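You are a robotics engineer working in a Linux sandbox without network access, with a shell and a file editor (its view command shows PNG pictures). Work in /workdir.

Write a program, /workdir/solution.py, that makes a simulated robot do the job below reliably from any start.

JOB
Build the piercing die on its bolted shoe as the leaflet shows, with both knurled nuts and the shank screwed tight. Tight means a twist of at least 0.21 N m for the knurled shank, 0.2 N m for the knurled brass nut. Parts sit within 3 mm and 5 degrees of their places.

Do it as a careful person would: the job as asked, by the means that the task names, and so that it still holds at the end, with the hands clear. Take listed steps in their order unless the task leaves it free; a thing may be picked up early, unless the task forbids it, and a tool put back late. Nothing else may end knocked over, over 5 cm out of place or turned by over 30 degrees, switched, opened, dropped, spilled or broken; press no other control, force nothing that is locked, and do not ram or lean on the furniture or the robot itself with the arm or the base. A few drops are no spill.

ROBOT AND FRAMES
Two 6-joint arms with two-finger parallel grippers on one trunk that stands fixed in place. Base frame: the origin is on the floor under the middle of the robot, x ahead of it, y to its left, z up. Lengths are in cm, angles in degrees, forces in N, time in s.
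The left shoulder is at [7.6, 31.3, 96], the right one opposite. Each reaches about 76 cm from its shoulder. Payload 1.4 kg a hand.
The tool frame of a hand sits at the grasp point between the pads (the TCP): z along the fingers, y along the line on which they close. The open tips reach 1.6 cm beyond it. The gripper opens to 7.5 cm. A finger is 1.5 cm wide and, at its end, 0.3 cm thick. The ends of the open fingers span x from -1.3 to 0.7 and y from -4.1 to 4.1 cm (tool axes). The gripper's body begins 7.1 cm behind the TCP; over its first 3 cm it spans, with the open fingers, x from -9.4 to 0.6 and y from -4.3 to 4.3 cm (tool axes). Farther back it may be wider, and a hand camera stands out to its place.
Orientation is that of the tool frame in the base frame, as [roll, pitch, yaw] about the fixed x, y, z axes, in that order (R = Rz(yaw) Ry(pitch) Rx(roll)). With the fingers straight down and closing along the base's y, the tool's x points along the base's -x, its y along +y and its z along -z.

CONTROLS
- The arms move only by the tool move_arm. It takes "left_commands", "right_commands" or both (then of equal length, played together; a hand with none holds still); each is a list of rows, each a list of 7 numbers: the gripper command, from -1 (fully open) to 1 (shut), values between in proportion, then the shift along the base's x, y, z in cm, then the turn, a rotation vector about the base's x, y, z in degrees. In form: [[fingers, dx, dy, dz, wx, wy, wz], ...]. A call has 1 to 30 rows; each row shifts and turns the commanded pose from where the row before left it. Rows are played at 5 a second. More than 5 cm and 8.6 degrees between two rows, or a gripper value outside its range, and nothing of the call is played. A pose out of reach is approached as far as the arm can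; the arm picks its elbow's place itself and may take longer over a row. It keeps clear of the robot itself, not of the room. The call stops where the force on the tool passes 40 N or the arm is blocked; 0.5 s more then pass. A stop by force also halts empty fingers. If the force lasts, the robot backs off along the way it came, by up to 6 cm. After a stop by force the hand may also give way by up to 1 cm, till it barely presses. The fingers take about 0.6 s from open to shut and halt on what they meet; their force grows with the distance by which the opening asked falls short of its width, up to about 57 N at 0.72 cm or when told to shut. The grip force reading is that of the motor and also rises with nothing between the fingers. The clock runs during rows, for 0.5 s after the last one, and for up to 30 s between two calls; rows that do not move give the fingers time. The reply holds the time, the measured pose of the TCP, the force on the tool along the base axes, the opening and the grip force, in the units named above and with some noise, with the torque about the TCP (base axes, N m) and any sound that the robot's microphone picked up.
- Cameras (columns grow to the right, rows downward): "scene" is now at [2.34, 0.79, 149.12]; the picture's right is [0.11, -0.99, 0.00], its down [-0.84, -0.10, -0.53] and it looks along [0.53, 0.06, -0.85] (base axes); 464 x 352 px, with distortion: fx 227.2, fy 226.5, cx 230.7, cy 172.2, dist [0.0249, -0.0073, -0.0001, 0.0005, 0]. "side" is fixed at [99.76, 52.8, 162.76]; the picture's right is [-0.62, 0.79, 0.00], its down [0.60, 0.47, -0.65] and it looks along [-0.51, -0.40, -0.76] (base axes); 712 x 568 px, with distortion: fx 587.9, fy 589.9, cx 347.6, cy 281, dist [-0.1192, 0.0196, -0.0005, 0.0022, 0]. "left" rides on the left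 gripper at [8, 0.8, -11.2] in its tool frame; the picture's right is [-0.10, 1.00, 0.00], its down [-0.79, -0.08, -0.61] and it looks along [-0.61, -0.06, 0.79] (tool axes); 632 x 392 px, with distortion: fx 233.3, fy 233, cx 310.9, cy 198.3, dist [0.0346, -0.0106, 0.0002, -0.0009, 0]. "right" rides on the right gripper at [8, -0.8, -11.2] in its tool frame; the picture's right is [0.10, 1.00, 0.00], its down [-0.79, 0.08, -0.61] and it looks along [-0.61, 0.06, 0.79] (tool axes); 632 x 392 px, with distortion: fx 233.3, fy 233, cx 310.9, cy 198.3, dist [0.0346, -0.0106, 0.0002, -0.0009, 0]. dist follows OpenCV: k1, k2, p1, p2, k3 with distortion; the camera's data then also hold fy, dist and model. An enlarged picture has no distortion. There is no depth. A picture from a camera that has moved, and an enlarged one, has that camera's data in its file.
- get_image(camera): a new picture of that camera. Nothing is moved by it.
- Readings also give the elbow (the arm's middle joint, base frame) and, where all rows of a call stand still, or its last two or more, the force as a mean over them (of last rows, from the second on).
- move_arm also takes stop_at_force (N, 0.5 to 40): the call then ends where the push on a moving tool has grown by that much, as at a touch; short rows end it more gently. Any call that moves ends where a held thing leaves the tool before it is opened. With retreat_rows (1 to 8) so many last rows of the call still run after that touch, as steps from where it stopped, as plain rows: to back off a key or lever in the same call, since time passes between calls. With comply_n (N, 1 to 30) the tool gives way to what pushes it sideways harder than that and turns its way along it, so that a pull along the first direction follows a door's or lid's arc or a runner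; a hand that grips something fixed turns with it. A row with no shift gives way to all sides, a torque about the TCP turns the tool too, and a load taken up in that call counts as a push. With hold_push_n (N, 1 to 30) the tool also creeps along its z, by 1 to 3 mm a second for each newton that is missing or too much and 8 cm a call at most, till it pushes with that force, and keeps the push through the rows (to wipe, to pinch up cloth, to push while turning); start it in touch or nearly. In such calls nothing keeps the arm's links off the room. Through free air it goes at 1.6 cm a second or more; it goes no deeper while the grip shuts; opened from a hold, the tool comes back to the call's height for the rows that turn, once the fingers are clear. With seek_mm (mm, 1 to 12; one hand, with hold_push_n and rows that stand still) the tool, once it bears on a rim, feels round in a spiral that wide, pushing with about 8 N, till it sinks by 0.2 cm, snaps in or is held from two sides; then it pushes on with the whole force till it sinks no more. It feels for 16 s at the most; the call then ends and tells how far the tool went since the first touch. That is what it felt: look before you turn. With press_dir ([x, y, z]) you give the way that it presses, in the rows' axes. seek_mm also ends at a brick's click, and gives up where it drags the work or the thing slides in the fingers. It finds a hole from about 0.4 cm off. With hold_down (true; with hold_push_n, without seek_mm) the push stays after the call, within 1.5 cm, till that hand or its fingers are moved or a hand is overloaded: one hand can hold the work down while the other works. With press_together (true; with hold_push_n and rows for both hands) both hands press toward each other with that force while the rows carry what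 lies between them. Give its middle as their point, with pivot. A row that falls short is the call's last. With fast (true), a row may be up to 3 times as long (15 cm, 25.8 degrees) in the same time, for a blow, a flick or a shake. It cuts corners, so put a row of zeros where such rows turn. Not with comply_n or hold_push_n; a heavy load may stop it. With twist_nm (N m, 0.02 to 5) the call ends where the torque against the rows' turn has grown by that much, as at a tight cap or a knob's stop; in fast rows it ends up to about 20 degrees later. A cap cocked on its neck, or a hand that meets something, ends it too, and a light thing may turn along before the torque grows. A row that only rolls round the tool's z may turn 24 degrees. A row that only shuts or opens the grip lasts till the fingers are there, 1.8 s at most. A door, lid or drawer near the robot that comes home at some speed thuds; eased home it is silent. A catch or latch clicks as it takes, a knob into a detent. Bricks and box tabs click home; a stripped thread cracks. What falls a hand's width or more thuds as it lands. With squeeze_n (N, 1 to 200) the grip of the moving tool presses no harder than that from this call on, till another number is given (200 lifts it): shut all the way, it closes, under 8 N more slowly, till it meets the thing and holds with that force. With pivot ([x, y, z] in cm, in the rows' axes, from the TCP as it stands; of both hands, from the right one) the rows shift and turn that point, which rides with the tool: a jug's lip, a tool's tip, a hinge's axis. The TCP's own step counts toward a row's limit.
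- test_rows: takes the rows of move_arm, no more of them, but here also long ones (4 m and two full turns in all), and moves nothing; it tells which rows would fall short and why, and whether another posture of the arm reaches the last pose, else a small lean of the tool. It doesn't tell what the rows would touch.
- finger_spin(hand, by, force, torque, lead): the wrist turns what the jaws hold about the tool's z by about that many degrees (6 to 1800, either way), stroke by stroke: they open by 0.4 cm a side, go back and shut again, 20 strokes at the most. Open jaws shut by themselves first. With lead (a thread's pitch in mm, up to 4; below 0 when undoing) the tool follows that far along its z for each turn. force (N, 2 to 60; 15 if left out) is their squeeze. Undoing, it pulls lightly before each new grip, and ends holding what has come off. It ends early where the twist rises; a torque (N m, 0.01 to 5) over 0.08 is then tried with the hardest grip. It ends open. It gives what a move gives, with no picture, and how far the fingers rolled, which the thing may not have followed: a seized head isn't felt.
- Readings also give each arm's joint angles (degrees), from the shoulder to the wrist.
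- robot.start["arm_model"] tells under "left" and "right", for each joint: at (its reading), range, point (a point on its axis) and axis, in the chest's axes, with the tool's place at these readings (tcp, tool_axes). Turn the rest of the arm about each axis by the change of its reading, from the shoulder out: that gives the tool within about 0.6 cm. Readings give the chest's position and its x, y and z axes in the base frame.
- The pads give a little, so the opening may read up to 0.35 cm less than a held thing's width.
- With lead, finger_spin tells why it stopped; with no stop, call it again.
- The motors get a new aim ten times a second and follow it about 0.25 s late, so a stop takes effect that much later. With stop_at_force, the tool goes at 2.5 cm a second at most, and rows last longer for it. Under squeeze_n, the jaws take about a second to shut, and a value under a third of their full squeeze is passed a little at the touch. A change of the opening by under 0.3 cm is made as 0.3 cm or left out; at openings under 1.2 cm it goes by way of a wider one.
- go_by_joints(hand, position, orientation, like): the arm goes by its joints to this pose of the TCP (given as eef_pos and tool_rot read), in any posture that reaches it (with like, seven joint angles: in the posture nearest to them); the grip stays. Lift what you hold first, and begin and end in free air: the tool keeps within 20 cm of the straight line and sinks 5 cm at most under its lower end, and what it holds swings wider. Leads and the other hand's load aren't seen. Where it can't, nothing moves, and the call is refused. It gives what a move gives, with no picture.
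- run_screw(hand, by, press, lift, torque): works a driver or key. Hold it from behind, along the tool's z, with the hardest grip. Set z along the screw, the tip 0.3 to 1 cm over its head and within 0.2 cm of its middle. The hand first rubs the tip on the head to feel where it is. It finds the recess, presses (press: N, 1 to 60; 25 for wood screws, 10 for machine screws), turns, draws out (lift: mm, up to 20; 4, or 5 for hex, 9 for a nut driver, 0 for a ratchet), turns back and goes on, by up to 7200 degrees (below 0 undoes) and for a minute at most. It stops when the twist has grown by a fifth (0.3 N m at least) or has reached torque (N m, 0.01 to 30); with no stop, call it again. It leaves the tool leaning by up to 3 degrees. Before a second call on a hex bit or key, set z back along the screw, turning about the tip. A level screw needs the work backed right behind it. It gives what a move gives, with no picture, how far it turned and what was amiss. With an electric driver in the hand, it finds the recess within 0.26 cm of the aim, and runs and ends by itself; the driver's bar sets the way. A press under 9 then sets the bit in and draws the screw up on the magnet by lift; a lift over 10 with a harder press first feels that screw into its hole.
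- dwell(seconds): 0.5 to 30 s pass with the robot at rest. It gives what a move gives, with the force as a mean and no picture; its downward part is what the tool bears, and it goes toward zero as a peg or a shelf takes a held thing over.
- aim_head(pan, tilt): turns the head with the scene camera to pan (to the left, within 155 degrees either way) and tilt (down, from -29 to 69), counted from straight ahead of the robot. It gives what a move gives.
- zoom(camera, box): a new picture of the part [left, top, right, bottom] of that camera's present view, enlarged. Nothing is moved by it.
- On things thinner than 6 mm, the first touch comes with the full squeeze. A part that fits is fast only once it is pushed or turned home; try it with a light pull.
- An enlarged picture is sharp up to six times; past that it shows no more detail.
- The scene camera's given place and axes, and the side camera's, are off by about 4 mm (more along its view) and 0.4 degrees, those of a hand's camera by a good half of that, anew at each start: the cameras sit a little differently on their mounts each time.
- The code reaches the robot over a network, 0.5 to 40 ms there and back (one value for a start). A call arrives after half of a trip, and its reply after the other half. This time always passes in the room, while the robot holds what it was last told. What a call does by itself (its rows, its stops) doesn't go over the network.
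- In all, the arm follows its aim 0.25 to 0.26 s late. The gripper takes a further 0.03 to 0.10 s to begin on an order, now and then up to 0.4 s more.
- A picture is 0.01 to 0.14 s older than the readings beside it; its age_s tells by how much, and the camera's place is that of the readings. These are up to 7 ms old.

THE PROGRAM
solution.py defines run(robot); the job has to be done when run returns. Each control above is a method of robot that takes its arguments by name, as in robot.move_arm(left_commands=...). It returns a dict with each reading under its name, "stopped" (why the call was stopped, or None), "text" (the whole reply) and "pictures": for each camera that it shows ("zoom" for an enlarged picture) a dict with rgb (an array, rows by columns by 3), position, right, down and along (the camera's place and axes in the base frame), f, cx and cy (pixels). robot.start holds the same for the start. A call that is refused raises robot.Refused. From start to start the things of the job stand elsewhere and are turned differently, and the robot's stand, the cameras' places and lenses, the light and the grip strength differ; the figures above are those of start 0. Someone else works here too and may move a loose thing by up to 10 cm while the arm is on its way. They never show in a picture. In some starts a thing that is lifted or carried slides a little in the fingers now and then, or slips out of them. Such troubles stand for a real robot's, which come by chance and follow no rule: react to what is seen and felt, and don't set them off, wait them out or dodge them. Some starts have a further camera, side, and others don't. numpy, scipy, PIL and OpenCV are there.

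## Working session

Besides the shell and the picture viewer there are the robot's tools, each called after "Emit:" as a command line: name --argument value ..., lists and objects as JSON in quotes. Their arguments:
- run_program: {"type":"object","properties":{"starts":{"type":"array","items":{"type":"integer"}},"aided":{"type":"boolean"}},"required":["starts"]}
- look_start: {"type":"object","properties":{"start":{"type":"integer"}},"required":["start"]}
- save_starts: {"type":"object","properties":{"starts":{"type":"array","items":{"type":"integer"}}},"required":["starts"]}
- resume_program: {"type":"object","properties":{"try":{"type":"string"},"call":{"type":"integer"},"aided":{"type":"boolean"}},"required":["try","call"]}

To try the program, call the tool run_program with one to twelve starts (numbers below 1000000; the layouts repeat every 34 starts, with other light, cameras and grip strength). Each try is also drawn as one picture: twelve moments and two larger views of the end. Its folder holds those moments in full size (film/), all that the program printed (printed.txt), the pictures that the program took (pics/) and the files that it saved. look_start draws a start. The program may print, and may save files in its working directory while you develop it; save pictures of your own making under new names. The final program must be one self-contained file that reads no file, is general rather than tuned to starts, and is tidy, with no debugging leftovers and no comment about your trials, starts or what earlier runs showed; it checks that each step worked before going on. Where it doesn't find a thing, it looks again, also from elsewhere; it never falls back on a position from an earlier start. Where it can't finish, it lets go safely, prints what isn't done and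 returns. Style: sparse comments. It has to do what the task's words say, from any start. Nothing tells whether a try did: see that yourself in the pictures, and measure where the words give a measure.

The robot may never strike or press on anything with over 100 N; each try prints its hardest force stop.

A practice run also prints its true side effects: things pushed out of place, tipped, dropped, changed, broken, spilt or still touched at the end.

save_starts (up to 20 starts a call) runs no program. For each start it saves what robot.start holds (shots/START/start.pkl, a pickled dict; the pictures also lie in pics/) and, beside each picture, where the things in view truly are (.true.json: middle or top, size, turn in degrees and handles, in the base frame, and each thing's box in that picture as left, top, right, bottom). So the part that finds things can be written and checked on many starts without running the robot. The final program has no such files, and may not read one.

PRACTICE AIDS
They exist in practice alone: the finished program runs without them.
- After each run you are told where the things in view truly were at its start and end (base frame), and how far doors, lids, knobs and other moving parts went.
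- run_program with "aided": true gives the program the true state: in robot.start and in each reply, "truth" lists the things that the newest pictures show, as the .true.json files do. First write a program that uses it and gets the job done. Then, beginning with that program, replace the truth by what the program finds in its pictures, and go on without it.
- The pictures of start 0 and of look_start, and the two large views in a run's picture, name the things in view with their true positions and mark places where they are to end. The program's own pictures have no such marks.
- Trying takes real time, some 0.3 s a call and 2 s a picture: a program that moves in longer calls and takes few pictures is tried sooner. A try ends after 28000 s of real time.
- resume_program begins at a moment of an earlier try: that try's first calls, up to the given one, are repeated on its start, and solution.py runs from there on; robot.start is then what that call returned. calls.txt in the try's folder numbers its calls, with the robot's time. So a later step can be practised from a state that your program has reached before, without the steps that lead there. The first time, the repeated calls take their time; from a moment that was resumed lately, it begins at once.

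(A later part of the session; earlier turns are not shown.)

```bash
cd /workdir; cat src/f_plan.py
```

```text
# ---------------------------------------------------------------- planning

MARGINS = (0, .2, .4, .6, 1., 1.6, 2.4)
TIGHTNESS = np.array([np.inf, 10, 5, 2.5, 1.3, .5, .15, 0])
EYE = np.array([8, 0, -11.2])
DETOUR = 3.5
STROKE_STEP, KNURL_TIP = 4, .45

# One carry: the part is taken at the pose `start`, with the tool at `grasp` in its frame, and brought to the pose `end`.
Carry = namedtuple('Carry', 'cost arm grasp start end final')


def spaced(a, b, step):
    return np.linspace(a, b, int((b - a) / step) + 2)


@lru_cache
def hand_cloud(opening):
    """Points on the hand, its camera and the wrist (tool frame), and the room that each should keep beneath it."""
    points = []
    for z in (1.6, 1.2, .6, -.2, -1.3, -2.3, -3.3, -4.2, -5, -5.8):
        xs = spaced(Finger.back(z) + .05, .6, .5 if z > 0 else 1.1)
        points += [(x, side * (opening / 2 + u), z) for x in xs for u in (0, Finger.thickness(z)) for side in (1, -1)]
    half = max(4.6, opening / 2 + 3.2)
    points += [(x, y, -6.1) for x in spaced(-9.8, 1, 1.4) for y in spaced(-half, half, 1.4)]
    points += [(x, y, -8.8) for x in (-9.8, 1) for y in spaced(-half, half, 1.4)]
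    points += [(x, y, z) for x, z in ((3, -12), (5, -11.5), (7, -10.3), (8.5, -10.3), (9.6, -11.5), (9.6, -13.5)) for y in (-2, 0, 2)]
    points += [(7.5 * np.cos(a) - 4.4, 7.5 * np.sin(a), z) for a in np.arange(0, 6.2, .4) for z in (-15, -22)]
    points = np.array(points)
    return points, .02 + .055 * (TIP - points[:, 2])


def placed(T, P):
    return P @ np.swapaxes(T[..., :3, :3], -1, -2) + T[..., None, :3, 3]


class Room:
    """Height maps of the things on the table, widened by each margin, and a side from which hands should come by choice."""

    def __init__(self, bodies, favour=np.zeros(3)):
        heights, self.favour = relief(bodies), favour
        (x0, x1), (y0, y1) = cells(np.array([[-10, -41], [14, 41.]]))
        heights[x0:x1, y0:y1] = 92
        self.maps = [cv2.dilate(heights, disc(margin / CELL)) for margin in MARGINS]

    def gap(self, P, margin=-1):
        return P[..., 2] - self.maps[margin][cells(P)]

    def clearance(self, T, opening):
        """How many of the margins the hand keeps in each of the poses T."""
        cloud, sink = hand_cloud(round(opening, 1))
        kept = np.zeros(len(T), int)
        for first in range(0, len(T), 500):
            rows = np.arange(first, min(first + 500, len(T)))
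            P = placed(T[rows], cloud)
            at, z = np.ravel_multi_index(cells(P), CELLS), P[..., 2] - sink
            for k in reversed(range(len(MARGINS))):
                free = (z > self.maps[k].take(at)).all(1)
                kept[rows[free]] = k + 1
                rows, at, z = rows[~free], at[~free], z[~free]
        return kept

    def hidden(self, T, point):
        """The share of the way from a point to the hand's camera that is barred."""
        way = placed(T, EYE[None]) - point
        return (self.gap(point + np.linspace(.12, .8, 14)[:, None] * way, 1) < 0).mean(-1)


def upright_grasp(tip, tilt):
    """A hold from above on a part's axis, with the lowest corner of the fingers at a height."""
    cross, sine = np.clip(tilt / 45, -.3, .42), np.sin(np.radians(tilt))
    height = tip + max((.6 - cross) * sine, -(.55 + cross) * sine)
    return frame(height * Z) @ hinge(1, -tilt) @ DOWN @ frame((-cross, 0, -TIP))


def cross_grasp(shape, tilt):
    """A hold on a turned part that lies on its side."""
    grip = shape.grip
    height = max((grip.low + grip.high) / 2, grip.high - 1.3)
    bite = min(.5, apply(shape.lying, height * Z)[2] - .35)
    return frame(height * Z) @ hinge(1, -tilt) @ DOWN @ frame((.1 * bite, 0, bite - TIP))


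def grasps_of(shape, fallen):
    grasps = [upright_grasp(shape.grip.tip, tilt) for tilt in range(-30, 51, 5)]
    # The camera has to see past the block to the end of the shoe, and both ends of the holder.
    if shape is BLOCK:
        grasps = [shifted(G, -2 * X) for G in grasps]
    if shape is HOLDER:
        grasps = [hinge(2, yaw) @ G for yaw in range(45, 136, 15) for G in grasps]
    if fallen:
        grasps += [cross_grasp(shape, side * tilt) for tilt in range(35, 146, 5) for side in (1, -1)]
    cloud, sink = hand_cloud(round(shape.grip.width + 1.2, 1))
    body = Shape('', [Round([(0, shape.grip.width / 2), (shape.high[2], shape.grip.width / 2)])]) if shape.round else shape
    return np.array([G for G in grasps if (body.distance(apply(G, cloud)) > sink).all()])


def is_lying(pose):
    return abs(pose[2, 2]) < .6


def equivalents(shape, pose, rolls=(0,)):
    """The poses that look like this one and in which the fingers close level, or rolled by so much around a lying part."""
    if not shape.round:
        return pose @ hinge(2, np.array([0, 180]))
    if is_lying(pose):
        level = frame(pose[:3, 3], turn(Z * heading(pose[:3, 2])) @ turn(Y * angle(Z, pose[:3, 2])))
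        poses = level @ hinge(2, np.add.outer([0, 180], rolls).ravel())
    else:
        poses = frame(pose[:3, 3], None if pose[2, 2] > 0 else turn(180 * Y)) @ hinge(2, np.arange(0, 360, 12))
    if shape in REVERSIBLE:
        poses = np.concatenate([poses, poses @ frame(shape.high[2] * Z) @ hinge(1, 180)])
        poses = poses[poses[:, 2, 2] > -.6]
    return poses


def strain(arm, T, rise=0.0, bend=52):
    """How hard it is for an arm to take the poses T and to rise from them. It is unsteady with less than a certain bend."""
    low, high = arm.joints_for(T), arm.joints_for(shifted(T, rise * Z))
    left = np.minimum(slack(low), slack(high))
    return np.where(left > 0, 3 * np.maximum(1 - left / 10, 0) ** 2 + (np.maximum(bend - low[..., 2], 0) / 9) ** 2, np.inf)


class Station:
    """A place where a part is taken or set down, with the cost of each arm and grasp there."""

    def __init__(self, room, arms, grasps, poses, opening, rise=5, easy_tilt=30, bend=52, extra=0.0, sight=None):
        self.poses = poses
        T = poses[:, None] @ grasps
        tilt = np.degrees(np.arccos(np.clip(-T[..., 2, 2], -1, 1)))
        cost = np.where(tilt < 62, (tilt / easy_tilt) ** 2, np.inf) + (T[..., 2, 1] / .3) ** 2 + np.reshape(extra, (-1, 1))
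        cost = np.array([cost + norm(room.favour) - T[..., :3, 0] @ room.favour + strain(arm, T, rise, bend) for arm in arms])
        some = np.isfinite(cost).any(0)
        T = T[some]
        sight = T[:, None, :3, 3] + T[:, None, :3, 2] if sight is None else sight
        cost[:, some] += TIGHTNESS[room.clearance(T, min(opening, WIDEST))] + np.minimum(12 * room.hidden(shifted(T, 2 * Z), sight), 3)
        self.cost, self.best = cost.min(1), cost.argmin(1)

    def choice(self, other=0.0):
        """The least cost together with other costs, the numbers of its arm and grasp, and the part's pose."""
        total = self.cost + other
        k, g = np.unravel_index(total.argmin(), total.shape)
        return total[k, g], k, g, self.poses[self.best[k, g]]


def free_spots(room, corners, start):
    """Open places on the table: the best of each strip in front of the robot, and one near the part."""
    P = np.stack(np.meshgrid(np.arange(26, 48, 1.), np.arange(-50, 51, 1.), TABLE + .3), -1).reshape(-1, 3)
    reach = cv2.distanceTransform((room.maps[0] < TABLE + .1).astype(np.uint8), cv2.DIST_L2, 5)[cells(P)] * CELL
    reach = np.minimum(reach, [inland(corners, p) - 2 for p in P])
    merit = np.minimum(reach, 11) - .03 * abs(P[:, 0] - 38) - .01 * norm(P - start)
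    picks = [np.argmax(np.where(abs(P[:, 1] - y) <= 8, merit, -99)) for y in (-40, -24, -8, 8, 24, 40)]
    return [P[k] - .3 * Z for k in picks if reach[k] > 2.5]


def relay_stations(room, corners, arms, body, grasps, fallen):
    shape, stations, opening = body.shape, [], body.shape.grip.width + 1.2
    for spot in free_spots(room, corners, body.middle):
        rests = [shifted(rest, spot) for rest in ([flat(0, 0, 0, yaw) for yaw in range(0, 180, 15)] if not shape.round else [
            flat(0, 0, 0, yaw) @ shape.lying for yaw in range(0, 360, 30)] if fallen else [])]
        for rest in rests:
            P = apply(rest, shape.skin[:200])
            if room.maps[4][cells(P)].max() < TABLE + .1 and min(inland(corners, p) for p in P[:20]) > 3:
                stations.append(Station(room, arms, grasps, equivalents(shape, rest), opening))
        if shape.round:
            leans = [0] + ([8, -8, 16, -16] if fallen and shape is SHANK else [])
            poses = [equivalents(shape, frame(spot + Z * shape.high[0] * np.sin(np.radians(abs(lean))))) @ hinge(1, lean) for lean in leans]
            extra = np.repeat(np.square(leans) / 100, len(poses[0])) + 15 * (shape in UNSTEADY)
            stations.append(Station(room, arms, grasps, np.concatenate(poses), opening, extra=extra))
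    return stations


def start_station(room, arms, body, grasps):
    return Station(room, arms, grasps, equivalents(body.shape, body.pose, (0, -7, 7, -14, 14, -21, 21)), body.shape.grip.width + 1.2)


def plan_carry(room, corners, arms, body, goal=None, fallen=False):
    """The first carry of the cheapest way to bring a part to a goal station, or else to any open place."""
    fallen = body.shape.round and (fallen or body.axis[2] < .6)
    grasps = grasps_of(body.shape, fallen)
    start, end = start_station(room, arms, body, grasps), goal(grasps) if goal else None
    if np.isinf(start.cost.min()):
        return None

    def link(a, b, rest=0.0):
        cost, k, g, pose = a.choice(b.cost)
        return Carry(cost + rest, arms[k], grasps[g], pose, b.poses[b.best[k, g]], b is end)

    options = [link(start, end)] if end else []
    if not end or options[0].cost > start.cost.min() + end.cost.min() + DETOUR:
        relays = relay_stations(room, corners, arms, body, grasps, fallen)
        rests = np.array([DETOUR + link(relay, end).cost if end else 0.0 for relay in relays])
        if end and relays:
            costs = np.array([relay.cost.ravel() for relay in relays])
            hops = np.array([(costs + cost).min(1) for cost in costs]) + DETOUR
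            for _ in range(2):
                rests = np.minimum(rests, (hops + rests).min(1))
        options += [link(start, relay, rest) for relay, rest in zip(relays, rests)]
    best = min(options, key=lambda carry: carry.cost, default=None)
    if body.shape in UNSTEADY and not fallen and (not best or best.cost > 15):
        return plan_carry(room, corners, arms, body, goal, True)
    return best if best and np.isfinite(best.cost) else None


def pushed(body, point, way):
    """The poses through which a part slides while a point of it is pushed along a way."""
    poses, point, step, spread = [body.pose], apply(inv(body.pose), point), way / 6, body.shape.radius ** 2 / 3.5
    for _ in range(6):
        middle = apply(poses[-1], body.shape.middle)
        lever = (apply(poses[-1], point) - middle) * (1, 1, 0)
        shift = (spread * step + lever * (lever @ step)) / (spread + lever @ lever)
        poses.append(nudged(poses[-1], np.r_[shift, np.degrees(np.cross(lever, shift)) / spread], middle))
    return np.array(poses)


def finger_tip_poses(arm, point):
    """Poses with the tips of the shut fingers at a point."""
    toward = flat(*point, heading(point - base_of(arm.side)))
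    T = np.array([toward @ hinge(1, -lean) @ hinge(2, roll) @ DOWN @ frame(-TIP * Z) for lean in range(0, 46, 15) for roll in range(-90, 91, 45)])
    T[:, 2, 3] += point[2] - placed(T, hand_cloud(0)[0])[..., 2].min(1)
    return T


def plan_nudge(room, arms, points, out, top):
    """The arm and the pose with which shut fingers stand just off an upright face, near one of some points on it."""
    options = []
    for arm in arms:
        for point in points:
            T = finger_tip_poses(arm, point)
            P = placed(T, hand_cloud(0)[0])
            T[:, :3, 3] += np.outer(.6 - np.where(P[..., 2] < top + .4, (P - point) @ out, 9).min(1), out)
            cost = strain(arm, T, 4, 58) + strain(arm, shifted(T, -2 * out)) + 10 * (1 + T[:, 2, 2]) + 2 * arm.parked
            cost += TIGHTNESS[room.clearance(T, 0)] + TIGHTNESS[room.clearance(shifted(T, 2 * Z - .8 * out), 0)]
            options.append((cost.min() + .3 * norm(point - points[0]), arm, T[cost.argmin()]))
    best = min(options, key=lambda option: option[0])
    return best[1:] if np.isfinite(best[0]) else None


def plan_shove(room, full_room, corners, arms, body):
    """The arm, and the first and last pose of its shut fingers, that push a part to where it is easiest to take."""
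    P, grasps, options = body.points(), grasps_of(body.shape, body.axis[2] < .6), []
    floor = P[:, 2].min()
    for way in hinge(2, np.arange(0, 360, 30))[:, :3, 0]:
        aside = (P - body.middle) @ np.cross(Z, way)
        for share in (0,) if body.shape.round and not is_lying(body.pose) else (-.65, 0, .65):
            row = P[abs(aside - share * aside.max()) < .4]
            point = row[(row @ way).argmin()] * (1, 1, 0) + floor * Z
            for length in (3.5, 6):
                slid = pushed(body, point, way * length)
                swept = placed(slid, body.shape.skin[:100]).reshape(-1, 3)
                crowded = np.mean(room.maps[0][cells(swept)] > floor + .3)
                if crowded > .03 or min(inland(corners, p) for p in swept[-20:]) < 2:
                    continue
                after = min(start_station(room, arms, Body(body.shape, slid[-1]), grasps).cost.min(), 20 + nearness(arms, slid[-1]))
                for arm in arms:
                    T = finger_tip_poses(arm, point + .3 * Z)
                    first = np.concatenate([shifted(T, -way * back) for back in (1.3, 2.2)])
                    last = np.tile(shifted(T, way * (length - .7)), (2, 1, 1))
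                    cost = strain(arm, first, 3) + strain(arm, last, 3) + 4 * (1 + first[:, 2, 2])
                    if np.isfinite(cost).any():
                        cost += TIGHTNESS[full_room.clearance(first, 0)] + TIGHTNESS[room.clearance(last, 0)]
                        cost += TIGHTNESS[room.clearance((first + last) / 2, 0)]
                        options.append((cost.min() + after + 200 * crowded + .1 * length, arm, first[cost.argmin()], last[cost.argmin()]))
    best = min(options, key=lambda option: option[0], default=[np.inf])
    return best[1:] if np.isfinite(best[0]) else None


def nearness(arms, pose):
    return min(abs(norm((pose[:3, 3] - base_of(arm.side))[:2]) - 40) for arm in arms)


def lifted(arm, q, level, inward=0.0):
    """The joints with the tool raised to a level: straight up as far as they reach, then by the shoulder."""
    T = arm.pose_at(q)
    out = (T[:3, 3] - base_of(arm.side)) * (1, 1, 0)
    way = Z * max(level - T[2, 3], 0) - unit(out) * np.clip(norm(out) - 35, 0, inward)
    for step in arm.joints_for(np.array([shifted(T, way * share) for share in np.linspace(.1, 1, 10)])):
        if slack(step) < min(slack(q), 0) - .5:
            break
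        q = step
    return q - np.eye(6)[1] * np.degrees(max(level - arm.pose_at(q)[2, 3], 0) / norm(out))


def route(room, arm, goal, opening):
    """Corners in joint space of the lowest way to a goal on which the hand and its load stay well clear."""
    cloud, sink = hand_cloud(round(opening, 1))
    if arm.held:
        load = apply(arm.in_hand, arm.held.shape.skin[:200])
        cloud, sink = np.vstack([cloud, load]), np.r_[sink, np.zeros(len(load))]
    options = []
    lowest = min(arm.pose[2, 3], arm.pose_at(goal)[2, 3])
    for inward in (0, 10):
        for level in np.arange(lowest, 109, 2.):
            corners = [arm.q, lifted(arm, arm.q, level, inward), lifted(arm, goal, level, inward), goal]
            across = np.linspace(*corners[1:3], int(abs(corners[2] - corners[1]).max() / 2.5) + 2)
            ends = np.vstack([np.linspace(*corners[:2], 5), np.linspace(*corners[2:], 5)])
            lack = max(2 - (room.gap(placed(arm.pose_at(across), cloud)) - sink).min(), 0)
            lack += max(-(room.gap(placed(arm.pose_at(ends), cloud), 2) - sink).min(), 0)
            options.append((round(lack, 1), len(options), corners))
            if lack == 0:
                return corners
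    return min(options)[2]


def seat_station(room, arms, seat, pose, grasps):
    poses = equivalents(seat.shape, shifted(pose, seat.drop * Z))
    rise = seat.entry - seat.z - seat.drop + 2
    station = Station(room, arms, grasps, poses, seat.shape.grip.width + .7, rise, 24, 64, sight=pose[:3, 3] + Z * (seat.entry - seat.z + .5))
    # The foot of a long part is hidden from a camera right above it.
    slant = np.degrees(np.arccos(unit(placed(grasps, EYE[None])[:, 0])[:, 2]))
    station.cost += (np.maximum(20 - slant, 0) / 5) ** 2 * (seat.shape in (PILLAR, PUNCH))
    return station


def viewpoints(room, arm, point, distances, slant=38):
    """Joints from which a hand's camera looks at a point, so many degrees off the fingers' way: one for each of three sides."""
    found, sight = [], turn(-Y * slant) @ Z
    for spin in np.array([-55, 0, 55]) * arm.side:
        poses = np.array([flat(*point, heading(point - base_of(arm.side)) + spin) @ hinge(1, -tilt) @ DOWN @ frame(-EYE - far * sight)
                          for far in distances for tilt in (-10, 0, 10, 20, 30)])
        joints = arm.joints_for(poses)
        fine = (slack(joints) > 5) & (poses[:, 2, 3] > TABLE + 11) & (room.clearance(shifted(poses, -3 * Z), WIDEST) > 6)
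        found += list(joints[fine][:1])
    return found


def stroke_poses(room, arm, place, opening):
    """The best clockwise run of tool poses around an upright part, with its merit."""
    options = []
    for tilt in range(15, 46, 5):
        yaws = heading(place - base_of(arm.side)) + np.arange(120, -121, -STROKE_STEP)
        poses = frame(place) @ hinge(2, yaws) @ upright_grasp(KNURL_TIP, tilt)
        joints = arm.joints_for(poses)
        fine = (slack(joints) > 1) & (room.clearance(poses, opening) > 0)
        for bend in (55, 45, 35):
            run = max(np.split(np.arange(len(fine)), np.flatnonzero(~fine | (joints[:, 2] < bend))), key=len)[1:]
            options.append((len(run) - tilt / 4 + .8 * bend - 99 * (len(run) < 12), poses[run]))
    return max(options, key=lambda option: option[0])
```

```bash
cd /workdir; cat src/g_job.py
```

```text
# ---------------------------------------------------------------- the job

def strictness(along, about, R=np.eye(3)):
    """Weights for a miss of pose, from what may be left along (cm) and about (degrees) the axes R."""
    return np.kron(np.eye(2), R.T) / np.r_[along, about][:, None]


def level_axes(pose):
    """Level axes whose y is the line on which the fingers close."""
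    return turn(Z * (heading(pose[:3, 1]) - 90))


class Bench:
    """What is known to be on the table, and the ways of finding out."""

    def __init__(self, robot):
        self.robot = robot
        self.arms = [Arm(robot, 'left'), Arm(robot, 'right')]
        self.shoe = self.corners = None
        # A pending part is on its seat, but not yet known to be home. Ghosts are finds that a closer look refuted.
        self.fixtures, self.loose, self.built, self.pending, self.ghosts = [], [], {}, None, []
        self.favour, self.mishap, self.finished = np.zeros(3), None, False

    @property
    def assembly(self):
        return [self.shoe, *self.built.values()]

    def things(self, without=None):
        return [b for b in [*self.assembly, self.pending, *self.fixtures, *self.loose] if b and b is not without]

    def room(self, without=None):
        return Room(self.things(without), self.favour)

    def near(self, body, distance=14):
        return [b for b in self.things(body) if norm(b.middle - body.middle) < b.shape.radius + distance]

    def missing(self):
        wanted = [seat.shape for seat in SEATS if seat not in self.built]
        for body in filter(None, [*self.loose, self.pending]):
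            wanted.remove(body.shape)
        return wanted

    def seat_pose(self, seat, like=None):
        pose = self.shoe.pose @ frame((seat.x, 0, seat.z))
        return pose if like is None else min(equivalents(seat.shape, pose), key=lambda T: abs(T - like).sum())

    def guided(self, seat, z, like):
        """The pose of a part that its guide holds at a level over the shoe's foot, turned like the given pose."""
        guides = [b for b in self.assembly if b.shape is seat.guide]
        if not seat.shape.round and len(guides) == 2:
            a, b = (apply(g.pose, (0, 0, z + TABLE - g.position[2])) for g in guides)
            place, yaw = (a + b) / 2, heading(a - b)
        else:
            place = apply(self.shoe.pose, (seat.x, 0, z))
            guide = min(guides, key=lambda g: norm(g.position - place))
            if guide is not self.shoe:
                own = next(s for s, body in self.built.items() if body is guide)
                place = apply(guide.pose @ inv(self.seat_pose(own, guide.pose)), place)
            yaw = heading(guide.pose[:3, 0])
        turned = heading(like[:3, 0])
        return flat(*place[:2], TABLE + z, turned if seat.shape.round else turned + wrap(yaw - turned, 180))

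    # ------------------------------------------------------------ getting about

    def travel(self, arm, goal, opening=None):
        for other in self.arms:
            if other is not arm:
                self.park(other)
        room, widest = self.room(), max(arm.opening, opening or 0)
        corners = route(room, arm, goal, widest)
        cramped = opening is not None and room.clearance(arm.pose[None], widest)[0] < 5
        for leg in [corners[:2], corners[1:]] if cramped else [corners]:
            if opening is not None and leg[-1] is goal:
                arm.set_opening(opening)
            if not arm.follow(arm.sweep(leg)):
                raise Trouble('the arm was stopped on its way')

    def hover(self, arm, pose, height, opening=None):
        self.travel(arm, lifted(arm, arm.joints_for(pose), pose[2, 3] + height), opening)

    def park(self, arm):
        if not arm.parked:
            arm.follow(arm.sweep(route(self.room(), arm, arm.home, arm.opening)))

    # ------------------------------------------------------------ looking over the table

    def prepare(self):
        for arm in self.arms:
            self.park(arm)
            arm.find_fingers()
            note('mount', arm.mount[:3, 3])  # dev
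        for pan, tilt in ((0, 57), (10, 52), (-10, 61)):
            overview = take_overview(self.robot, pan, tilt)
            self.corners, leaflet = overview.corners, overview.leaflet()
            known = [leaflet] if leaflet else []
            known += find_parts(overview, known, [SHOE, RACK] + [seat.shape for seat in SEATS])
            trace('survey', overview, known)  # dev
            self.fixtures = [b for b in known if b.shape in (LEAFLET, RACK)]
            self.loose = [b for b in known if b.shape.grip]
            self.shoe = next((Body(SHOE, b.pose) for b in known if b.shape is SHOE), None)
            if self.shoe and not self.missing():
                break
        if not self.shoe:
            raise Trouble('the shoe was not found')
        self.loose += find_parts(overview, self.things(), self.missing(), True)
        for arm in self.arms:
            self.get_bearings(arm)

    def get_bearings(self, arm):
        """Learns how an arm's readings err, from views of the shoe."""
        for joints in viewpoints(self.room(), arm, self.shoe.middle, (24, 28, 32)):
            self.travel(arm, joints, WIDEST)
            view = arm.picture(self.shoe.points(200), 4)
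            hand = arm.hand(view)
            score = lock_on(view, self.assembly, [hand], hand)
            refine([view], self.assembly, [hand], (2, 1.5), hand)
            note('bearings %s %.2f' % (arm.name, score), offset(hand), np.sqrt(np.diag(hand.give)))  # dev
            trace('bearings', view, self.assembly, hand)  # dev
            if score > .5:
                arm.learn(hand)

    def survey(self):
        """Looks over the table again, for what has moved or fallen."""
        for arm in self.arms:
            self.park(arm)
        overview = take_overview(self.robot)
        self.loose = [body for body in self.loose if overview.confirms(body, self.near(body))]
        note('survey for', [s.name for s in self.missing()])  # dev
        self.loose += find_parts(overview, self.things(), self.missing(), True, self.ghosts)
        trace('survey', overview, self.things())  # dev

    def look_around(self, shape, first):
        """Seeks a part with the hands' cameras, outward from a place."""
        grid = [np.array([x, y, TABLE]) for x in (32, 47, 62) for y in self.shoe.position[1] + np.arange(-48, 49, 24)]
        for place in [first * (1, 1, 0) + TABLE * Z] + sorted(grid, key=lambda p: norm(p - first)):
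            arm = min(self.arms, key=lambda arm: norm(place - base_of(arm.side)))
            for joints in viewpoints(self.room(), arm, place, (34, 40), 14)[1:2]:
                self.travel(arm, joints, WIDEST)
                view = arm.picture(place[None], 10)
                hand = arm.hand(view)
                if lock_on(view, [Body(b.shape, b.pose) for b in self.things() if b.shape is not LEAFLET], [hand], hand) < .4:
                    hand.move_to(arm.pose)
                overview = Overview([view])
                overview.keep_to(self.corners)
                self.loose += find_parts(overview, self.things(), [s for s in self.missing() if s is shape], True)
                trace('around', view, self.things())  # dev
            if shape not in self.missing():
                return

    # ------------------------------------------------------------ looking closely

    def fit_loose(self, arm, view, body, pose, stray):
        """Fits a loose part from a pose, and the hand with it. Returns how well, the part's pose and the hand."""
        trial, lying = Body(body.shape, pose), is_lying(pose)
        perched = trial.points(300)[:, 2].min() > TABLE + .25
        lean = 1.5 if body.shape in (PILLAR, PUNCH) and not lying else 3 if perched and lying else .7 if perched else .2
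        spin = 0 if body.shape.round and not lying else 1 + 10 * stray
        trial.loosen(leeway((stray, stray, .04 + .3 * stray * (perched and lying)), (lean, lean, spin)))
        view.pose = arm.pose @ arm.mount
        hand = arm.hand(view)
        others = [hand, *self.near(body)]
        score = lock_on(view, [trial], others, hand)
        refine([view], [trial], others, (2, 1.5), hand)
        note('  look %s %.2f' % (body.name, score), 'body', offset(trial), 'hand', offset(hand))  # dev
        trace('look', view, [trial], *others)  # dev
        return score, trial.pose, hand

    def look_at(self, arm, body, stray):
        """Finds a loose part in a new picture. Returns how it has to be moved, or None if it lies otherwise than was planned."""
        view, start = arm.picture(body.points(200), .8 + 3 * stray), body.pose
        fits = [self.fit_loose(arm, view, body, start, stray)]
        if fits[0][0] < .65:
            view.pose = arm.pose @ arm.mount
            levels = {TABLE, round(body.points(300)[:, 2].min(), 1)}
            rests = [shifted(rest, (*(body.middle - apply(rest, body.shape.middle))[:2], z))
                     for rests in rests_of(body.shape, True) for rest in rests for z in levels]
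            fits += [self.fit_loose(arm, view, body, pose, .2) for pose in likeliest(view, body.shape, rests, 6)]
        score, pose, hand = max(fits, key=lambda fit: fit[0] + .08 * (fit is fits[0]))
        if score < .45:
            self.loose.remove(body)
            self.ghosts.append(body)
            raise Trouble(f'the {body.name} is not where it was')
        arm.learn(hand)
        body.pose = pose
        change = difference(start, pose, body.shape.middle)
        return pose @ inv(start) if norm(change[:3]) < 1.5 and norm(change[3:]) < 15 else None

    def look_in_hand(self, arm, view, others):
        held = arm.held
        pivot, R = apply(inv(held.pose), arm.pose[:3, 3] + arm.pose[:3, 2]), level_axes(arm.pose)
        fits, start = [], held.pose
        for slip in (1, 3, 7):
            held.pose = start
            spin = 0 if held.shape.round and not is_lying(start) else slip * (1.5 if held.shape is HOLDER else .7)
            held.loosen(leeway((.12 * slip, .06, .12 * slip), (.7, 1.2 * slip, spin), R), pivot)
            fits.append((lock_on(view, [held], others) - .01 * slip, held.pose))
            if fits[-1][0] > .7:
                break
        score, held.pose = max(fits, key=lambda fit: fit[0])
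        held.expected = held.expected if len(fits) == 1 else held.pose
        if score < .42:
            trace('lost', view, [held], *others)  # dev
            held.pose = start
            raise Trouble(f'the {held.name} was not seen in the hand')
        return score

    def locate_hand(self, arm, views, others):
        """Fits the hand against the assembly, with more leeway if need be."""
        for seat, body in self.built.items():
            stray, lean, spin = {PILLAR: (.05, 1.2, 0), HOLDER: (.13, .2, 1.2)}.get(body.shape, (.05, .2, 0 if body.shape.round else .4))
            body.loosen(leeway((stray, stray, .02), (lean, lean, spin)), 1.2 * Z)
            body.expected = self.guided(seat, seat.z, body.pose) if body.shape.round else self.seat_pose(seat, body.pose)
            body.riders = [b for b in self.assembly if body.shape is HOLDER and b.shape in AFLOAT]
        before = [body.pose for body in self.assembly]
        for extra in (0, 1):
            hand = arm.hand(*views)
            hand.give = hand.give + extra * leeway(.4, .8)
            score = lock_on(views[-1], self.assembly, [hand, *others], hand)
            if score > (.4 if extra else .6):
                return hand
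            note('  poor lock %.2f' % score)  # dev
            trace('poor', views[-1], self.assembly, hand, *others)  # dev
            hand.move_to(arm.pose)
            for body, pose in zip(self.assembly, before):
                body.pose = pose
        raise Trouble('the assembly was not recognised')

    def look_at_seat(self, arm, seat):
        """Fits the held part and the hand against the assembly."""
        held = arm.held
        P = held.points(300)
        mouth = apply(self.shoe.pose, (seat.x, 0, seat.entry))
        views = [arm.picture(np.vstack([P, mouth]), .6)] if held.shape.round else []
        around = self.shoe.points(400)
        views.append(arm.picture(np.vstack([P, around[norm((around - mouth)[:, :2]) < (7 if held.shape.round else 12)]]), .8))
        own = self.look_in_hand(arm, views[0], [arm.hand(), *self.assembly])
        hand = self.locate_hand(arm, views, [held])
        refine(views, [held, *self.assembly], [hand], (4, 3, 2, 1.5), hand)
        note('  seat look %.2f %.2f %.2f' % (own, agreement(views[0], [held], [hand, *self.assembly]), agreement(views[-1], self.assembly, [hand, held])), 'held', offset(held), 'hand', offset(hand))  # dev
        for view in views: trace('seat', view, [held, *self.assembly], hand)  # dev
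        arm.in_hand = inv(hand.pose) @ held.pose
        arm.learn(hand)

    def look_at_assembly(self, arm):
        view = arm.picture(np.vstack([body.points(200) for body in self.assembly if body.shape in (SHOE, HOLDER)]), .8)
        others = [self.pending] if self.pending else []
        hand = self.locate_hand(arm, [view], others)
        refine([view], self.assembly, [hand, *others], (3, 2, 1.5), hand)
        trace('assembly', view, self.assembly, hand, *others)  # dev
        arm.learn(hand)

    def measure(self, arm, seat, heights, enough):
        """How far above its seat the pending part is, sought about some heights; None if it is not seen there."""
        body, start, fits = self.pending, self.pending.pose, []
        home, around = self.guided(seat, seat.z, start), self.shoe.points(400)
        P = apply(home, body.shape.skin[:200])
        view = arm.picture(np.vstack([P, P + max(heights) * Z, around[norm((around - body.position)[:, :2]) < 5]]), .8)
        body.pose = shifted(home, heights[0] * Z)
        hand = self.locate_hand(arm, [view], [body])
        home = self.guided(seat, seat.z, start)
        for height in heights:
            body.pose = shifted(home, height * Z)
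            body.loosen(leeway((.06, .06, .4), (1, 1, 0 if body.shape.round else .5)))
            score = lock_on(view, [body], [hand, *self.assembly])
            miss = difference(home, body.pose, body.shape.middle)
            fits.append((score * (miss[2] > -.3 and norm(miss[:2]) < .3), body.pose, body.expected))
            if fits[-1][0] > .8:
                break
        score, body.pose, body.expected = max(fits, key=lambda fit: fit[0])
        refine([view], [body, *self.assembly], [hand], (3, 2, 1.5), hand)
        note('  check %s %.2f' % (body.name, score), difference(home, body.pose), 'hand', offset(hand))  # dev
        trace('check', view, [body, *self.assembly], hand)  # dev
        arm.learn(hand)
        if score < enough:
            body.pose = start
            return None
        rim = P if not body.shape.round else apply(home, np.zeros((1, 3)))
        return (apply(body.pose @ inv(home), rim) - rim)[:, 2].max()

    def check(self, seat):
        """How far above its seat the pending part is. Looks from other sides if need be."""
        place = self.seat_pose(seat)[:3, 3]
        heights = [0, *np.arange(min(self.pending.position[2] - place[2], seat.entry - seat.z), .3, -1.5), seat.entry - seat.z - .3]
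        stands = [(arm, None) for arm in self.arms if norm(arm.pose[:2, 3] - place[:2]) < 8]
        arm = min(self.arms, key=lambda arm: norm(place - base_of(arm.side)))
        stands += [(arm, joints) for joints in viewpoints(self.room(), arm, self.pending.middle, (20, 24, 28), 30)]
        for arm, joints in stands:
            if joints is not None:
                self.travel(arm, joints, WIDEST)
            with suppress(Trouble):
                height = self.measure(arm, seat, heights, .55)
                if height is not None:
                    return height
        self.pending = None
        raise Trouble(f'the {seat.shape.name} is not at its seat')
```

```bash
cd /workdir; cat src/h_job.py
```

```text
PATIENCE = 3000


class Job(Bench):
    """The handling of the parts."""

    # ------------------------------------------------------------ taking and setting down

    def widest_opening(self, body, pose):
        """The opening that leaves the fingers the most room, both to a part and to the things around it."""
        room, width = self.room(body), body.shape.grip.width
        return max(np.minimum(width + np.array([3, 2, 1.2, .8]), WIDEST),
                   key=lambda w: min((w - width) / 2, np.r_[-1, MARGINS][room.clearance(pose[None], w)[0]]) + .01 * w * (w < width + 1.3))

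    def take(self, body, carry):
        """Grips and lifts a part, unless it turns out to lie otherwise than was planned."""
        arm, shape, goal = carry.arm, body.shape, carry.start @ carry.grasp
        opening = max(self.widest_opening(body, goal), shape.grip.width + 1.2)
        cloud, sink = hand_cloud(WIDEST)
        close = min(body.points()[:, 2].max() - apply(goal, TIP * Z)[2] + .9, 2.4)
        above = max(-(self.room().gap(apply(goal, cloud)) - sink).min() + 2.5, close + 1.5)
        self.hover(arm, goal, above, WIDEST)
        arm.set_opening(opening)
        for height in [above] + [4.5] * int(above > 7.5) + [close] * 3:
            if height < above:
                arm.glide(shifted(goal, height * Z), 2.5)
            way = goal - arm.pose
            change = self.look_at(arm, body, .6 if height == above else .1)
            if change is None:
                return False
            goal = change @ goal
            if height == close and norm((goal - arm.pose - way)[:3, 3]) < .35:
                break
        R, spare, spin = level_axes(goal), (opening - shape.grip.width) / 2, 3 if shape.round else 1.5
        arm.trim(shifted(goal, close * Z), strictness((.3, .25 * spare, .6), (1.5, 2, spin), R), TIP * Z, 2)
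        arm.glide(goal, .8, touching=True)
        arm.trim(goal, strictness((.2, .15, .12), (1.5, 2, spin), R), TIP * Z, 3)
        note('  before grip', difference(goal, arm.pose, TIP * Z))  # dev
        if norm(difference(goal, arm.pose, TIP * Z)[:3]) > .7:
            self.withdraw(arm, body)
            raise Trouble(f'the fingers did not get around the {body.name}')
        arm.work_fingers(0)
        note('  gripped', arm.opening, arm.reply[arm.name + '_grasp_force'], difference(goal, arm.pose, TIP * Z))  # dev
        if not -.45 < arm.opening - shape.grip.width < .25:
            self.withdraw(arm, body, opening)
            raise Trouble(f'the fingers missed the {body.name}')
        found = inv(arm.pose) @ goal @ inv(carry.grasp)
        pads = apply(inv(found), Z) * (shape in (BLOCK, STRIPPER), 0, 1)
        across = found[:3, 1] if shape in (BLOCK, STRIPPER) else np.cross(found[:3, 2], np.cross(Y, found[:3, 2]))
        squared = nudged(found, np.r_[0, 0, 0, turn_of(swing(across * np.sign(across[1]), Y))], apply(found, pads))
        arm.held, arm.in_hand = body, shifted(squared, -Y * apply(squared, pads)[1])
        self.loose.remove(body)
        arm.bear(shape.weight)
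        if not arm.glide(shifted(arm.pose, 3.2 * Z), 1.2, touching=shape in (PILLAR, PUNCH)):
            raise Trouble(f'the {body.name} could not be lifted')
        return True

    def let_go(self, arm):
        body = arm.held
        arm.bear(0.0)
        arm.held = None
        self.withdraw(arm, body, self.widest_opening(body, arm.pose))

    def withdraw(self, arm, body, opening=None):
        level = arm.pose[2, 3] + max(body.points()[:, 2].max() - apply(arm.pose, TIP * Z)[2] + 1.2, 2)
        for _ in range(2):
            if arm.pose[2, 3] < level - .7:
                arm.follow(arm.sweep([arm.q, lifted(arm, arm.q, arm.pose[2, 3] + 1.2), lifted(arm, arm.q, level)]), opening=opening)

    def set_down(self, arm, end):
        body = arm.held
        self.hover(arm, end @ inv(arm.in_hand), 3)
        with suppress(Trouble):
            self.look_in_hand(arm, arm.picture(body.points(200), 1.2), [arm.hand()])
        arm.in_hand = inv(arm.pose) @ body.pose
        goal = end @ inv(arm.in_hand)
        arm.glide(shifted(goal, .6 * Z))
        for depth in (.3, .8):
            arm.glide(shifted(goal, -depth * Z), .4, touching=True)
            note('  set down', difference(goal, arm.pose))  # dev
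            if arm.pose[2, 3] - goal[2, 3] > .2 - depth:
                break
        place = body.middle
        self.let_go(arm)
        body.pose = end if is_lying(end) or not body.shape.round else flat(*end[:2, 3], TABLE)
        body.pose = shifted(body.pose, (place - apply(end, body.shape.middle)) * (1, 1, 0))
        self.loose.append(body)

    def put_away(self, arm):
        """Sets a held part down on an open place."""
        relays = relay_stations(self.room(), self.corners, [arm], arm.held, inv(arm.in_hand)[None], arm.held.shape.round)
        cost, _, _, end = min((relay.choice() for relay in relays), key=lambda choice: choice[0], default=[np.inf] * 4)
        if np.isinf(cost):
            raise Trouble(f'there is no place to set the {arm.held.name} down')
        self.set_down(arm, end)

    def shove(self, body):
        """Pushes a part that cannot be taken to a better place."""
        plan = plan_shove(self.room(body), self.room(), self.corners, self.arms, body)
        if not plan:
            raise Trouble(f'the {body.name} is out of reach')
        arm, first, last = plan
        note('SHOVE', body.name, arm.name, first[:3, 3], last[:3, 3], first[:3, 2])  # dev
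        self.hover(arm, first, 3, 0)
        for depth in (.6, 1.2):
            arm.glide(shifted(first, -depth * Z), .7, touching=True)
            if arm.pose[2, 3] - first[2, 3] > .25 - depth:
                break
        level = Z * np.clip(arm.pose[2, 3] - .2 - first[2, 3], -1, .2)
        arm.glide(shifted(last, level), .5, touching=True)
        arm.glide(shifted(arm.pose, unit(first[:3, 3] - last[:3, 3]) * .5 + 2.5 * Z))
        self.loose.remove(body)
        self.survey()

    # ------------------------------------------------------------ putting parts in

    def mouth(self, seat, like):
        return self.guided(seat, seat.entry, like)

    def aim(self, arm, mouth, height, exact):
        """The pose from which a dip brings the held part into a mouth, and the weights for a miss of it."""
        shape, q = arm.held.shape, arm.joints_for(mouth @ inv(arm.in_hand))
        step, way = arm.shoulder_way(q, arm.in_hand[:3, 3])
        weights = strictness((exact, exact, .35), (1.2, 1.2, 8) if shape.round else (1.2, 1.2, np.degrees(exact / shape.radius) * 1.2))
        return arm.pose_at(q + height * step), weights @ (np.eye(6) - np.outer(way * (1, 1, 0, 1, 1, 1), np.eye(6)[2]))

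    def enter(self, arm, seat, like):
        """Dips the held part at the mouth of its seat till it sinks in, aiming anew and then also nearer and farther."""
        exact, travel = .03 if seat.shape in (PIN, PUNCH) else .06, seat.entry - seat.z - seat.drop
        self.travel(arm, arm.joints_for(shifted(self.mouth(seat, like), (2.5 if seat.shape is HOLDER else 1.8) * Z) @ inv(arm.in_hand)))
        self.look_at_seat(arm, seat)
        arm.glide(self.aim(arm, self.mouth(seat, like), .9, exact)[0], 1)
        for attempt, beyond in enumerate((0, 0, .07, -.07, 0, .15, -.15, 0)):
            for _ in range(3 if attempt or exact < .05 or seat.shape is SHANK else 1):
                self.look_at_seat(arm, seat)
                mouth, foot = shifted(self.mouth(seat, like), beyond * level_axes(arm.pose)[:, 0]), arm.in_hand[:3, 3]
                goal, weights = self.aim(arm, mouth, .75, exact)
                note('  hover', difference(goal, arm.pose, foot), '%.1f' % norm(weights @ difference(arm.pose, goal, foot)))  # dev
                if norm(weights @ difference(arm.pose, goal, foot)) < 1.3:
                    break
                arm.trim(goal, weights, foot, 5)
                note('  steered', difference(goal, arm.pose, foot), '%.1f' % norm(weights @ difference(arm.pose, goal, foot)))  # dev
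            for depth in (.7, 1.3) if travel > .6 else (.8,):
                arm.dip(arm.held.position[2] - mouth[2, 3] + depth, foot)
                note('  dipped', difference(mouth, arm.held.pose))  # dev
                if travel > .6 and arm.held.position[2] - mouth[2, 3] < -.5:
                    return
            self.look_at_seat(arm, seat)
            miss = difference(self.mouth(seat, like), arm.held.pose)
            note('  probed', miss)  # dev
            if miss[2] < -min(.45, travel - .18) and norm(miss[:2]) < .25:
                return
            arm.dip(miss[2] - .75, foot)
        raise Trouble(f'the {seat.shape.name} did not go in')

    def insert(self, arm, seat, like):
        """Brings the held part down to its seat, rocking it where it sticks, and lets it go."""
        body = arm.held
        self.enter(arm, seat, like)
        mouth = self.mouth(seat, like)
        home = shifted(mouth, (seat.z + seat.drop - seat.entry) * Z)
        for press, *rock in ((.1, 0, 0), (.8, 0, 0), (.5, 1.5, 0), (.5, 0, 1.5), (.5, -1.5, 0), (.5, 0, -1.5)):
            if body.position[2] - home[2, 3] > .3:
                pose = nudged(shifted(home, -press * Z), np.r_[0, 0, 0, rock, 0], mouth[:3, 3])
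                arm.follow(arm.line(pose @ inv(arm.in_hand), .8, arm.in_hand[:3, 3]), touching=True)
                note('  lowered', difference(home, body.pose), arm.reply['stopped'] or '')  # dev
                if body.position[2] > max(mouth[2, 3] - .6, home[2, 3] + .6):
                    raise Trouble(f'the {body.name} stuck at the mouth of its seat')
        self.pending = body
        self.let_go(arm)

    def press(self, seat):
        """Presses the pending part down with the finger tips, where it stands highest."""
        body, grip = self.pending, seat.shape.grip
        high_end = 0 if body.shape.round else np.clip(body.pose[2, 0] * 200, -1, 1) * min(.7 * body.shape.high[0], 5)
        home = shifted(self.guided(seat, seat.z, body.pose), body.pose[:3, 0] * high_end)
        grasps = np.array([upright_grasp(grip.face, tilt) for tilt in range(-10, 31, 5)])
        poses = frame(home[:3, 3]) @ hinge(2, heading(home[:3, 0]) + np.arange(0, 360, 15 if body.shape.round else 90))
        rise = body.position[2] - home[2, 3] + 1.5
        cost, k, g, pose = Station(self.room(body), self.arms, grasps, shifted(poses, .15 * Z), grip.straddle, rise).choice()
        note('  PRESS', cost)  # dev
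        if np.isfinite(cost):
            arm, goal = self.arms[k], shifted(pose, -.15 * Z) @ grasps[g]
            self.hover(arm, goal, max(rise, seat.entry - seat.z - grip.face + 1.5), grip.straddle)
            self.measure(arm, seat, [rise - 1.5], .5)
            arm.trim(shifted(goal, (arm.pose[2, 3] - goal[2, 3]) * Z), strictness((.12, .12, .5), (2, 2, 5)), TIP * Z)
            arm.glide(shifted(goal, -1.2 * Z), .6, touching=True)
            note('  pressed', difference(goal, arm.pose, TIP * Z))  # dev
            self.withdraw(arm, body)
            arm.work_fingers(max(grip.width + 1, 4))

    def screw(self, seat, height):
        """Turns the pending part down by its knurl with a light grip, and then with the hardest till the fingers slip."""
        body, knurl, place = self.pending, 2 * seat.shape.high[0], self.seat_pose(seat)[:3, 3]
        opening, room = knurl + 1.6, self.room(body)
        (_, run), arm = max(((stroke_poses(room, arm, place, opening), arm) for arm in self.arms), key=lambda o: o[0][0] - 6 * o[1].parked)
        if len(run) < 12:
            raise Trouble(f'the {body.name} cannot be turned')
        note('  SCREW', arm.name, len(run), 'tilt %.0f' % angle(run[0][:3, 2], -Z), 'elbow %.0f' % arm.joints_for(run)[:, 2].min())  # dev

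        def poses():
            lifts = max(height + .1 - KNURL_TIP, 0) - .002 * np.arange(len(run))
            return np.array([shifted(T, (body.position - place) * (1, 1, 0) + lift * Z) for T, lift in zip(run, lifts)])

        self.hover(arm, poses()[0], body.shape.high[2] + .8, opening)
        self.measure(arm, seat, [height], .45)
        arm.glide(poses()[0])
        turns, heights, torques, firm = len(run) * STROKE_STEP / 360, [], [], False
        while len(heights) * turns < 16:
            arm.trim(poses()[0], strictness((.3, .25, .2), (3, 3, 10), level_axes(run[0])), TIP * Z, 2)
            seen = self.measure(arm, seat, [height], .45)
            height = height if seen is None else seen
            heights.append(height)
            earlier = heights[:-int(2.5 / turns + 1)]
            stalled = bool(earlier) and height > earlier[-1] - .1
            if stalled and len(torques) > 16:
                self.withdraw(arm, body)
                if np.median(torques[-12:]) > .24:
                    return
                raise Trouble(f'the {body.name} does not run down its thread')
            firm, path = firm or stalled or height < .14, arm.joints_for(poses())
            step = 10 if firm else len(path)
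            for k in range(0, len(path) - 4, step):
                torque = arm.twist(path[k:k + step + 1], None if k else 0 if firm else knurl - .25, not firm)
                note('  stroke', len(heights), k, 'firm' * int(firm), 'torque %.2f' % (-9 if torque is None else torque), arm.opening, arm.reply[arm.name + '_grasp_force'], arm.lag)  # dev
                if torque is None or arm.opening < knurl - .4:
                    break
                torques += [torque] * int(firm)
                if sum(torque > .33 for torque in torques[-3:]) > 1:
                    return self.withdraw(arm, body, opening)
            arm.follow([*path[norm(path - arm.q).argmin():2:-6], path[0]], opening=opening, fast=not arm.adrift)
        self.withdraw(arm, body)
        raise Trouble(f'the {body.name} did not get tight')

    def centre_holder(self, tolerance):
        """Pushes the holder back over the shoe, from where the pillars' play has let it go. Tells whether it is there."""
        seat, holder = next(item for item in self.built.items() if item[0].shape is HOLDER)
        # Each face: its outward way, the point that counts, and the points at which it may be pushed.
        faces = [(side * Y, 8.5 * end * X, [(x * end, 2.3 * side, 0) for x in (9.8, 6)]) for end in (1, -1) for side in (1, -1)]
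        faces += [(end * X, 0 * X, [(10.8 * end, 0, 0)]) for end in (1, -1)]

        def excess(face):
            return (apply(inv(self.seat_pose(seat, holder.pose)) @ holder.pose, face[1]) - face[1]) @ face[0]

        for _ in range(5):
            face = max(faces, key=excess)
            note('  HOLDER off', np.array([excess(f) for f in faces[::2]]))  # dev
            if excess(face) < tolerance:
                return True
            out, top = holder.pose[:3, :3] @ face[0], holder.position[2] + 1.4
            plan = plan_nudge(self.room(), self.arms, apply(holder.pose, np.array(face[2])), out, top)
            if not plan:
                break
            arm, start = plan
            note('  NUDGE', arm.name, out, start[:3, 3], 'tilt %.0f' % angle(start[:3, 2], -Z), 'elbow %.0f' % arm.joints_for(start)[2])  # dev
            self.hover(arm, start, 3, 0)
            self.look_at_assembly(arm)
            if excess(face) < .6 * tolerance:
                continue
            arm.glide(start, 1)
            push = .5
            while excess(face) > .06 and push < 3:
                push += max(excess(face), .15)
                arm.glide(shifted(start, -push * out), .5, touching=True)
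                self.look_at_assembly(arm)
                note('  nudged %.2f' % push, np.array([excess(f) for f in faces[::2]]), difference(start, arm.pose, TIP * Z))  # dev
            arm.glide(start, 1)
            arm.glide(shifted(start, 3 * Z))
            self.look_at_assembly(arm)
        return max(map(excess, faces)) < tolerance

    # ------------------------------------------------------------ the steps

    def choose(self, seat):
        """The part to take next on the way to filling a seat, and its carry, or None if it cannot be taken."""
        options = []
        for body in [b for b in self.loose if b.shape is seat.shape]:
            for other in self.loose:
                if other.middle[2] > body.middle[2] and other is not body and body.distance(other.points() - .3 * Z).min() < -.1:
                    return other, plan_carry(self.room(other), self.corners, self.arms, other)
            room = self.room(body)
            options.append((body, plan_carry(room, self.corners, self.arms, body, partial(seat_station, room, self.arms, seat, self.seat_pose(seat)))))
        # A part that has fallen onto the assembly goes first.
        return min(options, key=lambda o: (self.shoe.distance(o[0].middle * (1, 1, 0) + Z * (TABLE + .5)) > 0, o[1].cost if o[1] else np.inf))

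    def bring(self, seat):
        for _ in range(10):
            body, carry = self.choose(seat)
            if not carry:
                self.shove(body)
                continue
            note(body.name.upper(), seat.x, carry.arm.name, 'cost %.1f' % carry.cost, 'tilt %.0f' % heading((-carry.grasp[2, 2], carry.grasp[0, 2])), 'elbow %.0f/%.0f' % tuple(carry.arm.joints_for(T @ carry.grasp)[2] for T in (carry.start, carry.end)), body.position, body.axis, 'final' if carry.final else carry.end[:3, 3])  # dev
            if self.take(body, carry):
                if carry.final:
                    return self.insert(carry.arm, seat, carry.end)
                self.set_down(carry.arm, carry.end)
        raise Trouble(f'the {seat.shape.name} could not be brought to its seat')

    def fit(self, seat):
        if seat.shape in self.missing() and not self.pending:
            self.look_around(seat.shape, self.mishap)
        if not self.pending and seat.shape in self.missing():
            self.pending = Body(seat.shape, self.seat_pose(seat))
        if not self.pending:
            if seat.shape is PUNCH:
                self.centre_holder(.17)
            self.bring(seat)
        height = self.check(seat)
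        checkpoint(self)  # dev
        if seat.shape in THREADED and height < seat.drop + .3:
            self.screw(seat, height)
            height = self.check(seat)
        for limit in (.2, .25) * (seat.shape not in THREADED):
            # A punch lands on the stripper if the holder is off centre.
            if height > limit and seat.shape is PUNCH:
                self.centre_holder(.08)
                height = self.check(seat)
            if height > limit:
                self.press(seat)
                height = self.check(seat)
        if height > .33:
            if seat.shape not in THREADED or height > seat.drop:
                self.loose.append(self.pending)
                self.pending = None
            raise Trouble(f'the {seat.shape.name} stands {10 * height:.0f} mm high')
        self.built[seat], self.pending = self.pending, None

    def finish(self):
        arm = min(self.arms, key=lambda arm: arm.parked)
        for joints in viewpoints(self.room(), arm, self.shoe.middle + 5 * Z, (24, 28, 32))[:1]:
            self.travel(arm, joints)
            self.look_at_assembly(arm)
        if not self.centre_holder(.15) and not self.centre_holder(.22):
            raise Trouble('the holder stands off centre')
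        self.finished = True

    def free_hands(self):
        for arm in self.arms:
            if arm.held:
                self.put_away(arm)
            elif arm.opening > .25 and arm.reply[arm.name + '_grasp_force'] > 5:
                arm.work_fingers(arm.opening + 1.4)
            self.park(arm)

    def persist(self, step):
        """Does a step; after a mishap it frees the hands, looks anew and comes from another side."""
        self.mishap = self.shoe.position
        for attempt in range(10):
            if max(arm.reply['t'] for arm in self.arms) > PATIENCE:
                raise Trouble('the job has taken too long')
            self.favour = turn(Z * 140 * attempt) @ X * (attempt > 1)
            try:
                if attempt:
                    self.free_hands()
                    self.survey()
                return step()
            except Exception as trouble:
                print(f'Trying again: {trouble}')
                note('TROUBLE', '' if isinstance(trouble, Trouble) else traceback.format_exc())  # dev
                self.mishap = next((arm.pose[:3, 3] for arm in self.arms if not arm.parked), self.mishap)
        raise Trouble('a step failed ten times')

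    def build(self):
        for seat in SEATS:
            if seat not in self.built:  # dev
                self.persist(partial(self.fit, seat))  # dev
            checkpoint(self)  # dev
            continue  # dev
            self.persist(partial(self.fit, seat))
        self.persist(self.finish)


def run(robot):
    job = Job(robot)
    try:
        job.prepare()
        job.build()
    except Exception as trouble:
        print(f'Stopped: {trouble}')
    for _ in range(3):
        with suppress(Exception):
            job.free_hands()
    undone = [seat.shape.name for seat in SEATS if seat not in job.built] + ['centring of the holder'] * (not job.finished)
    print('Not done: ' + ', '.join(undone) if undone else 'The die is built, with both nuts and the shank tight.')
```

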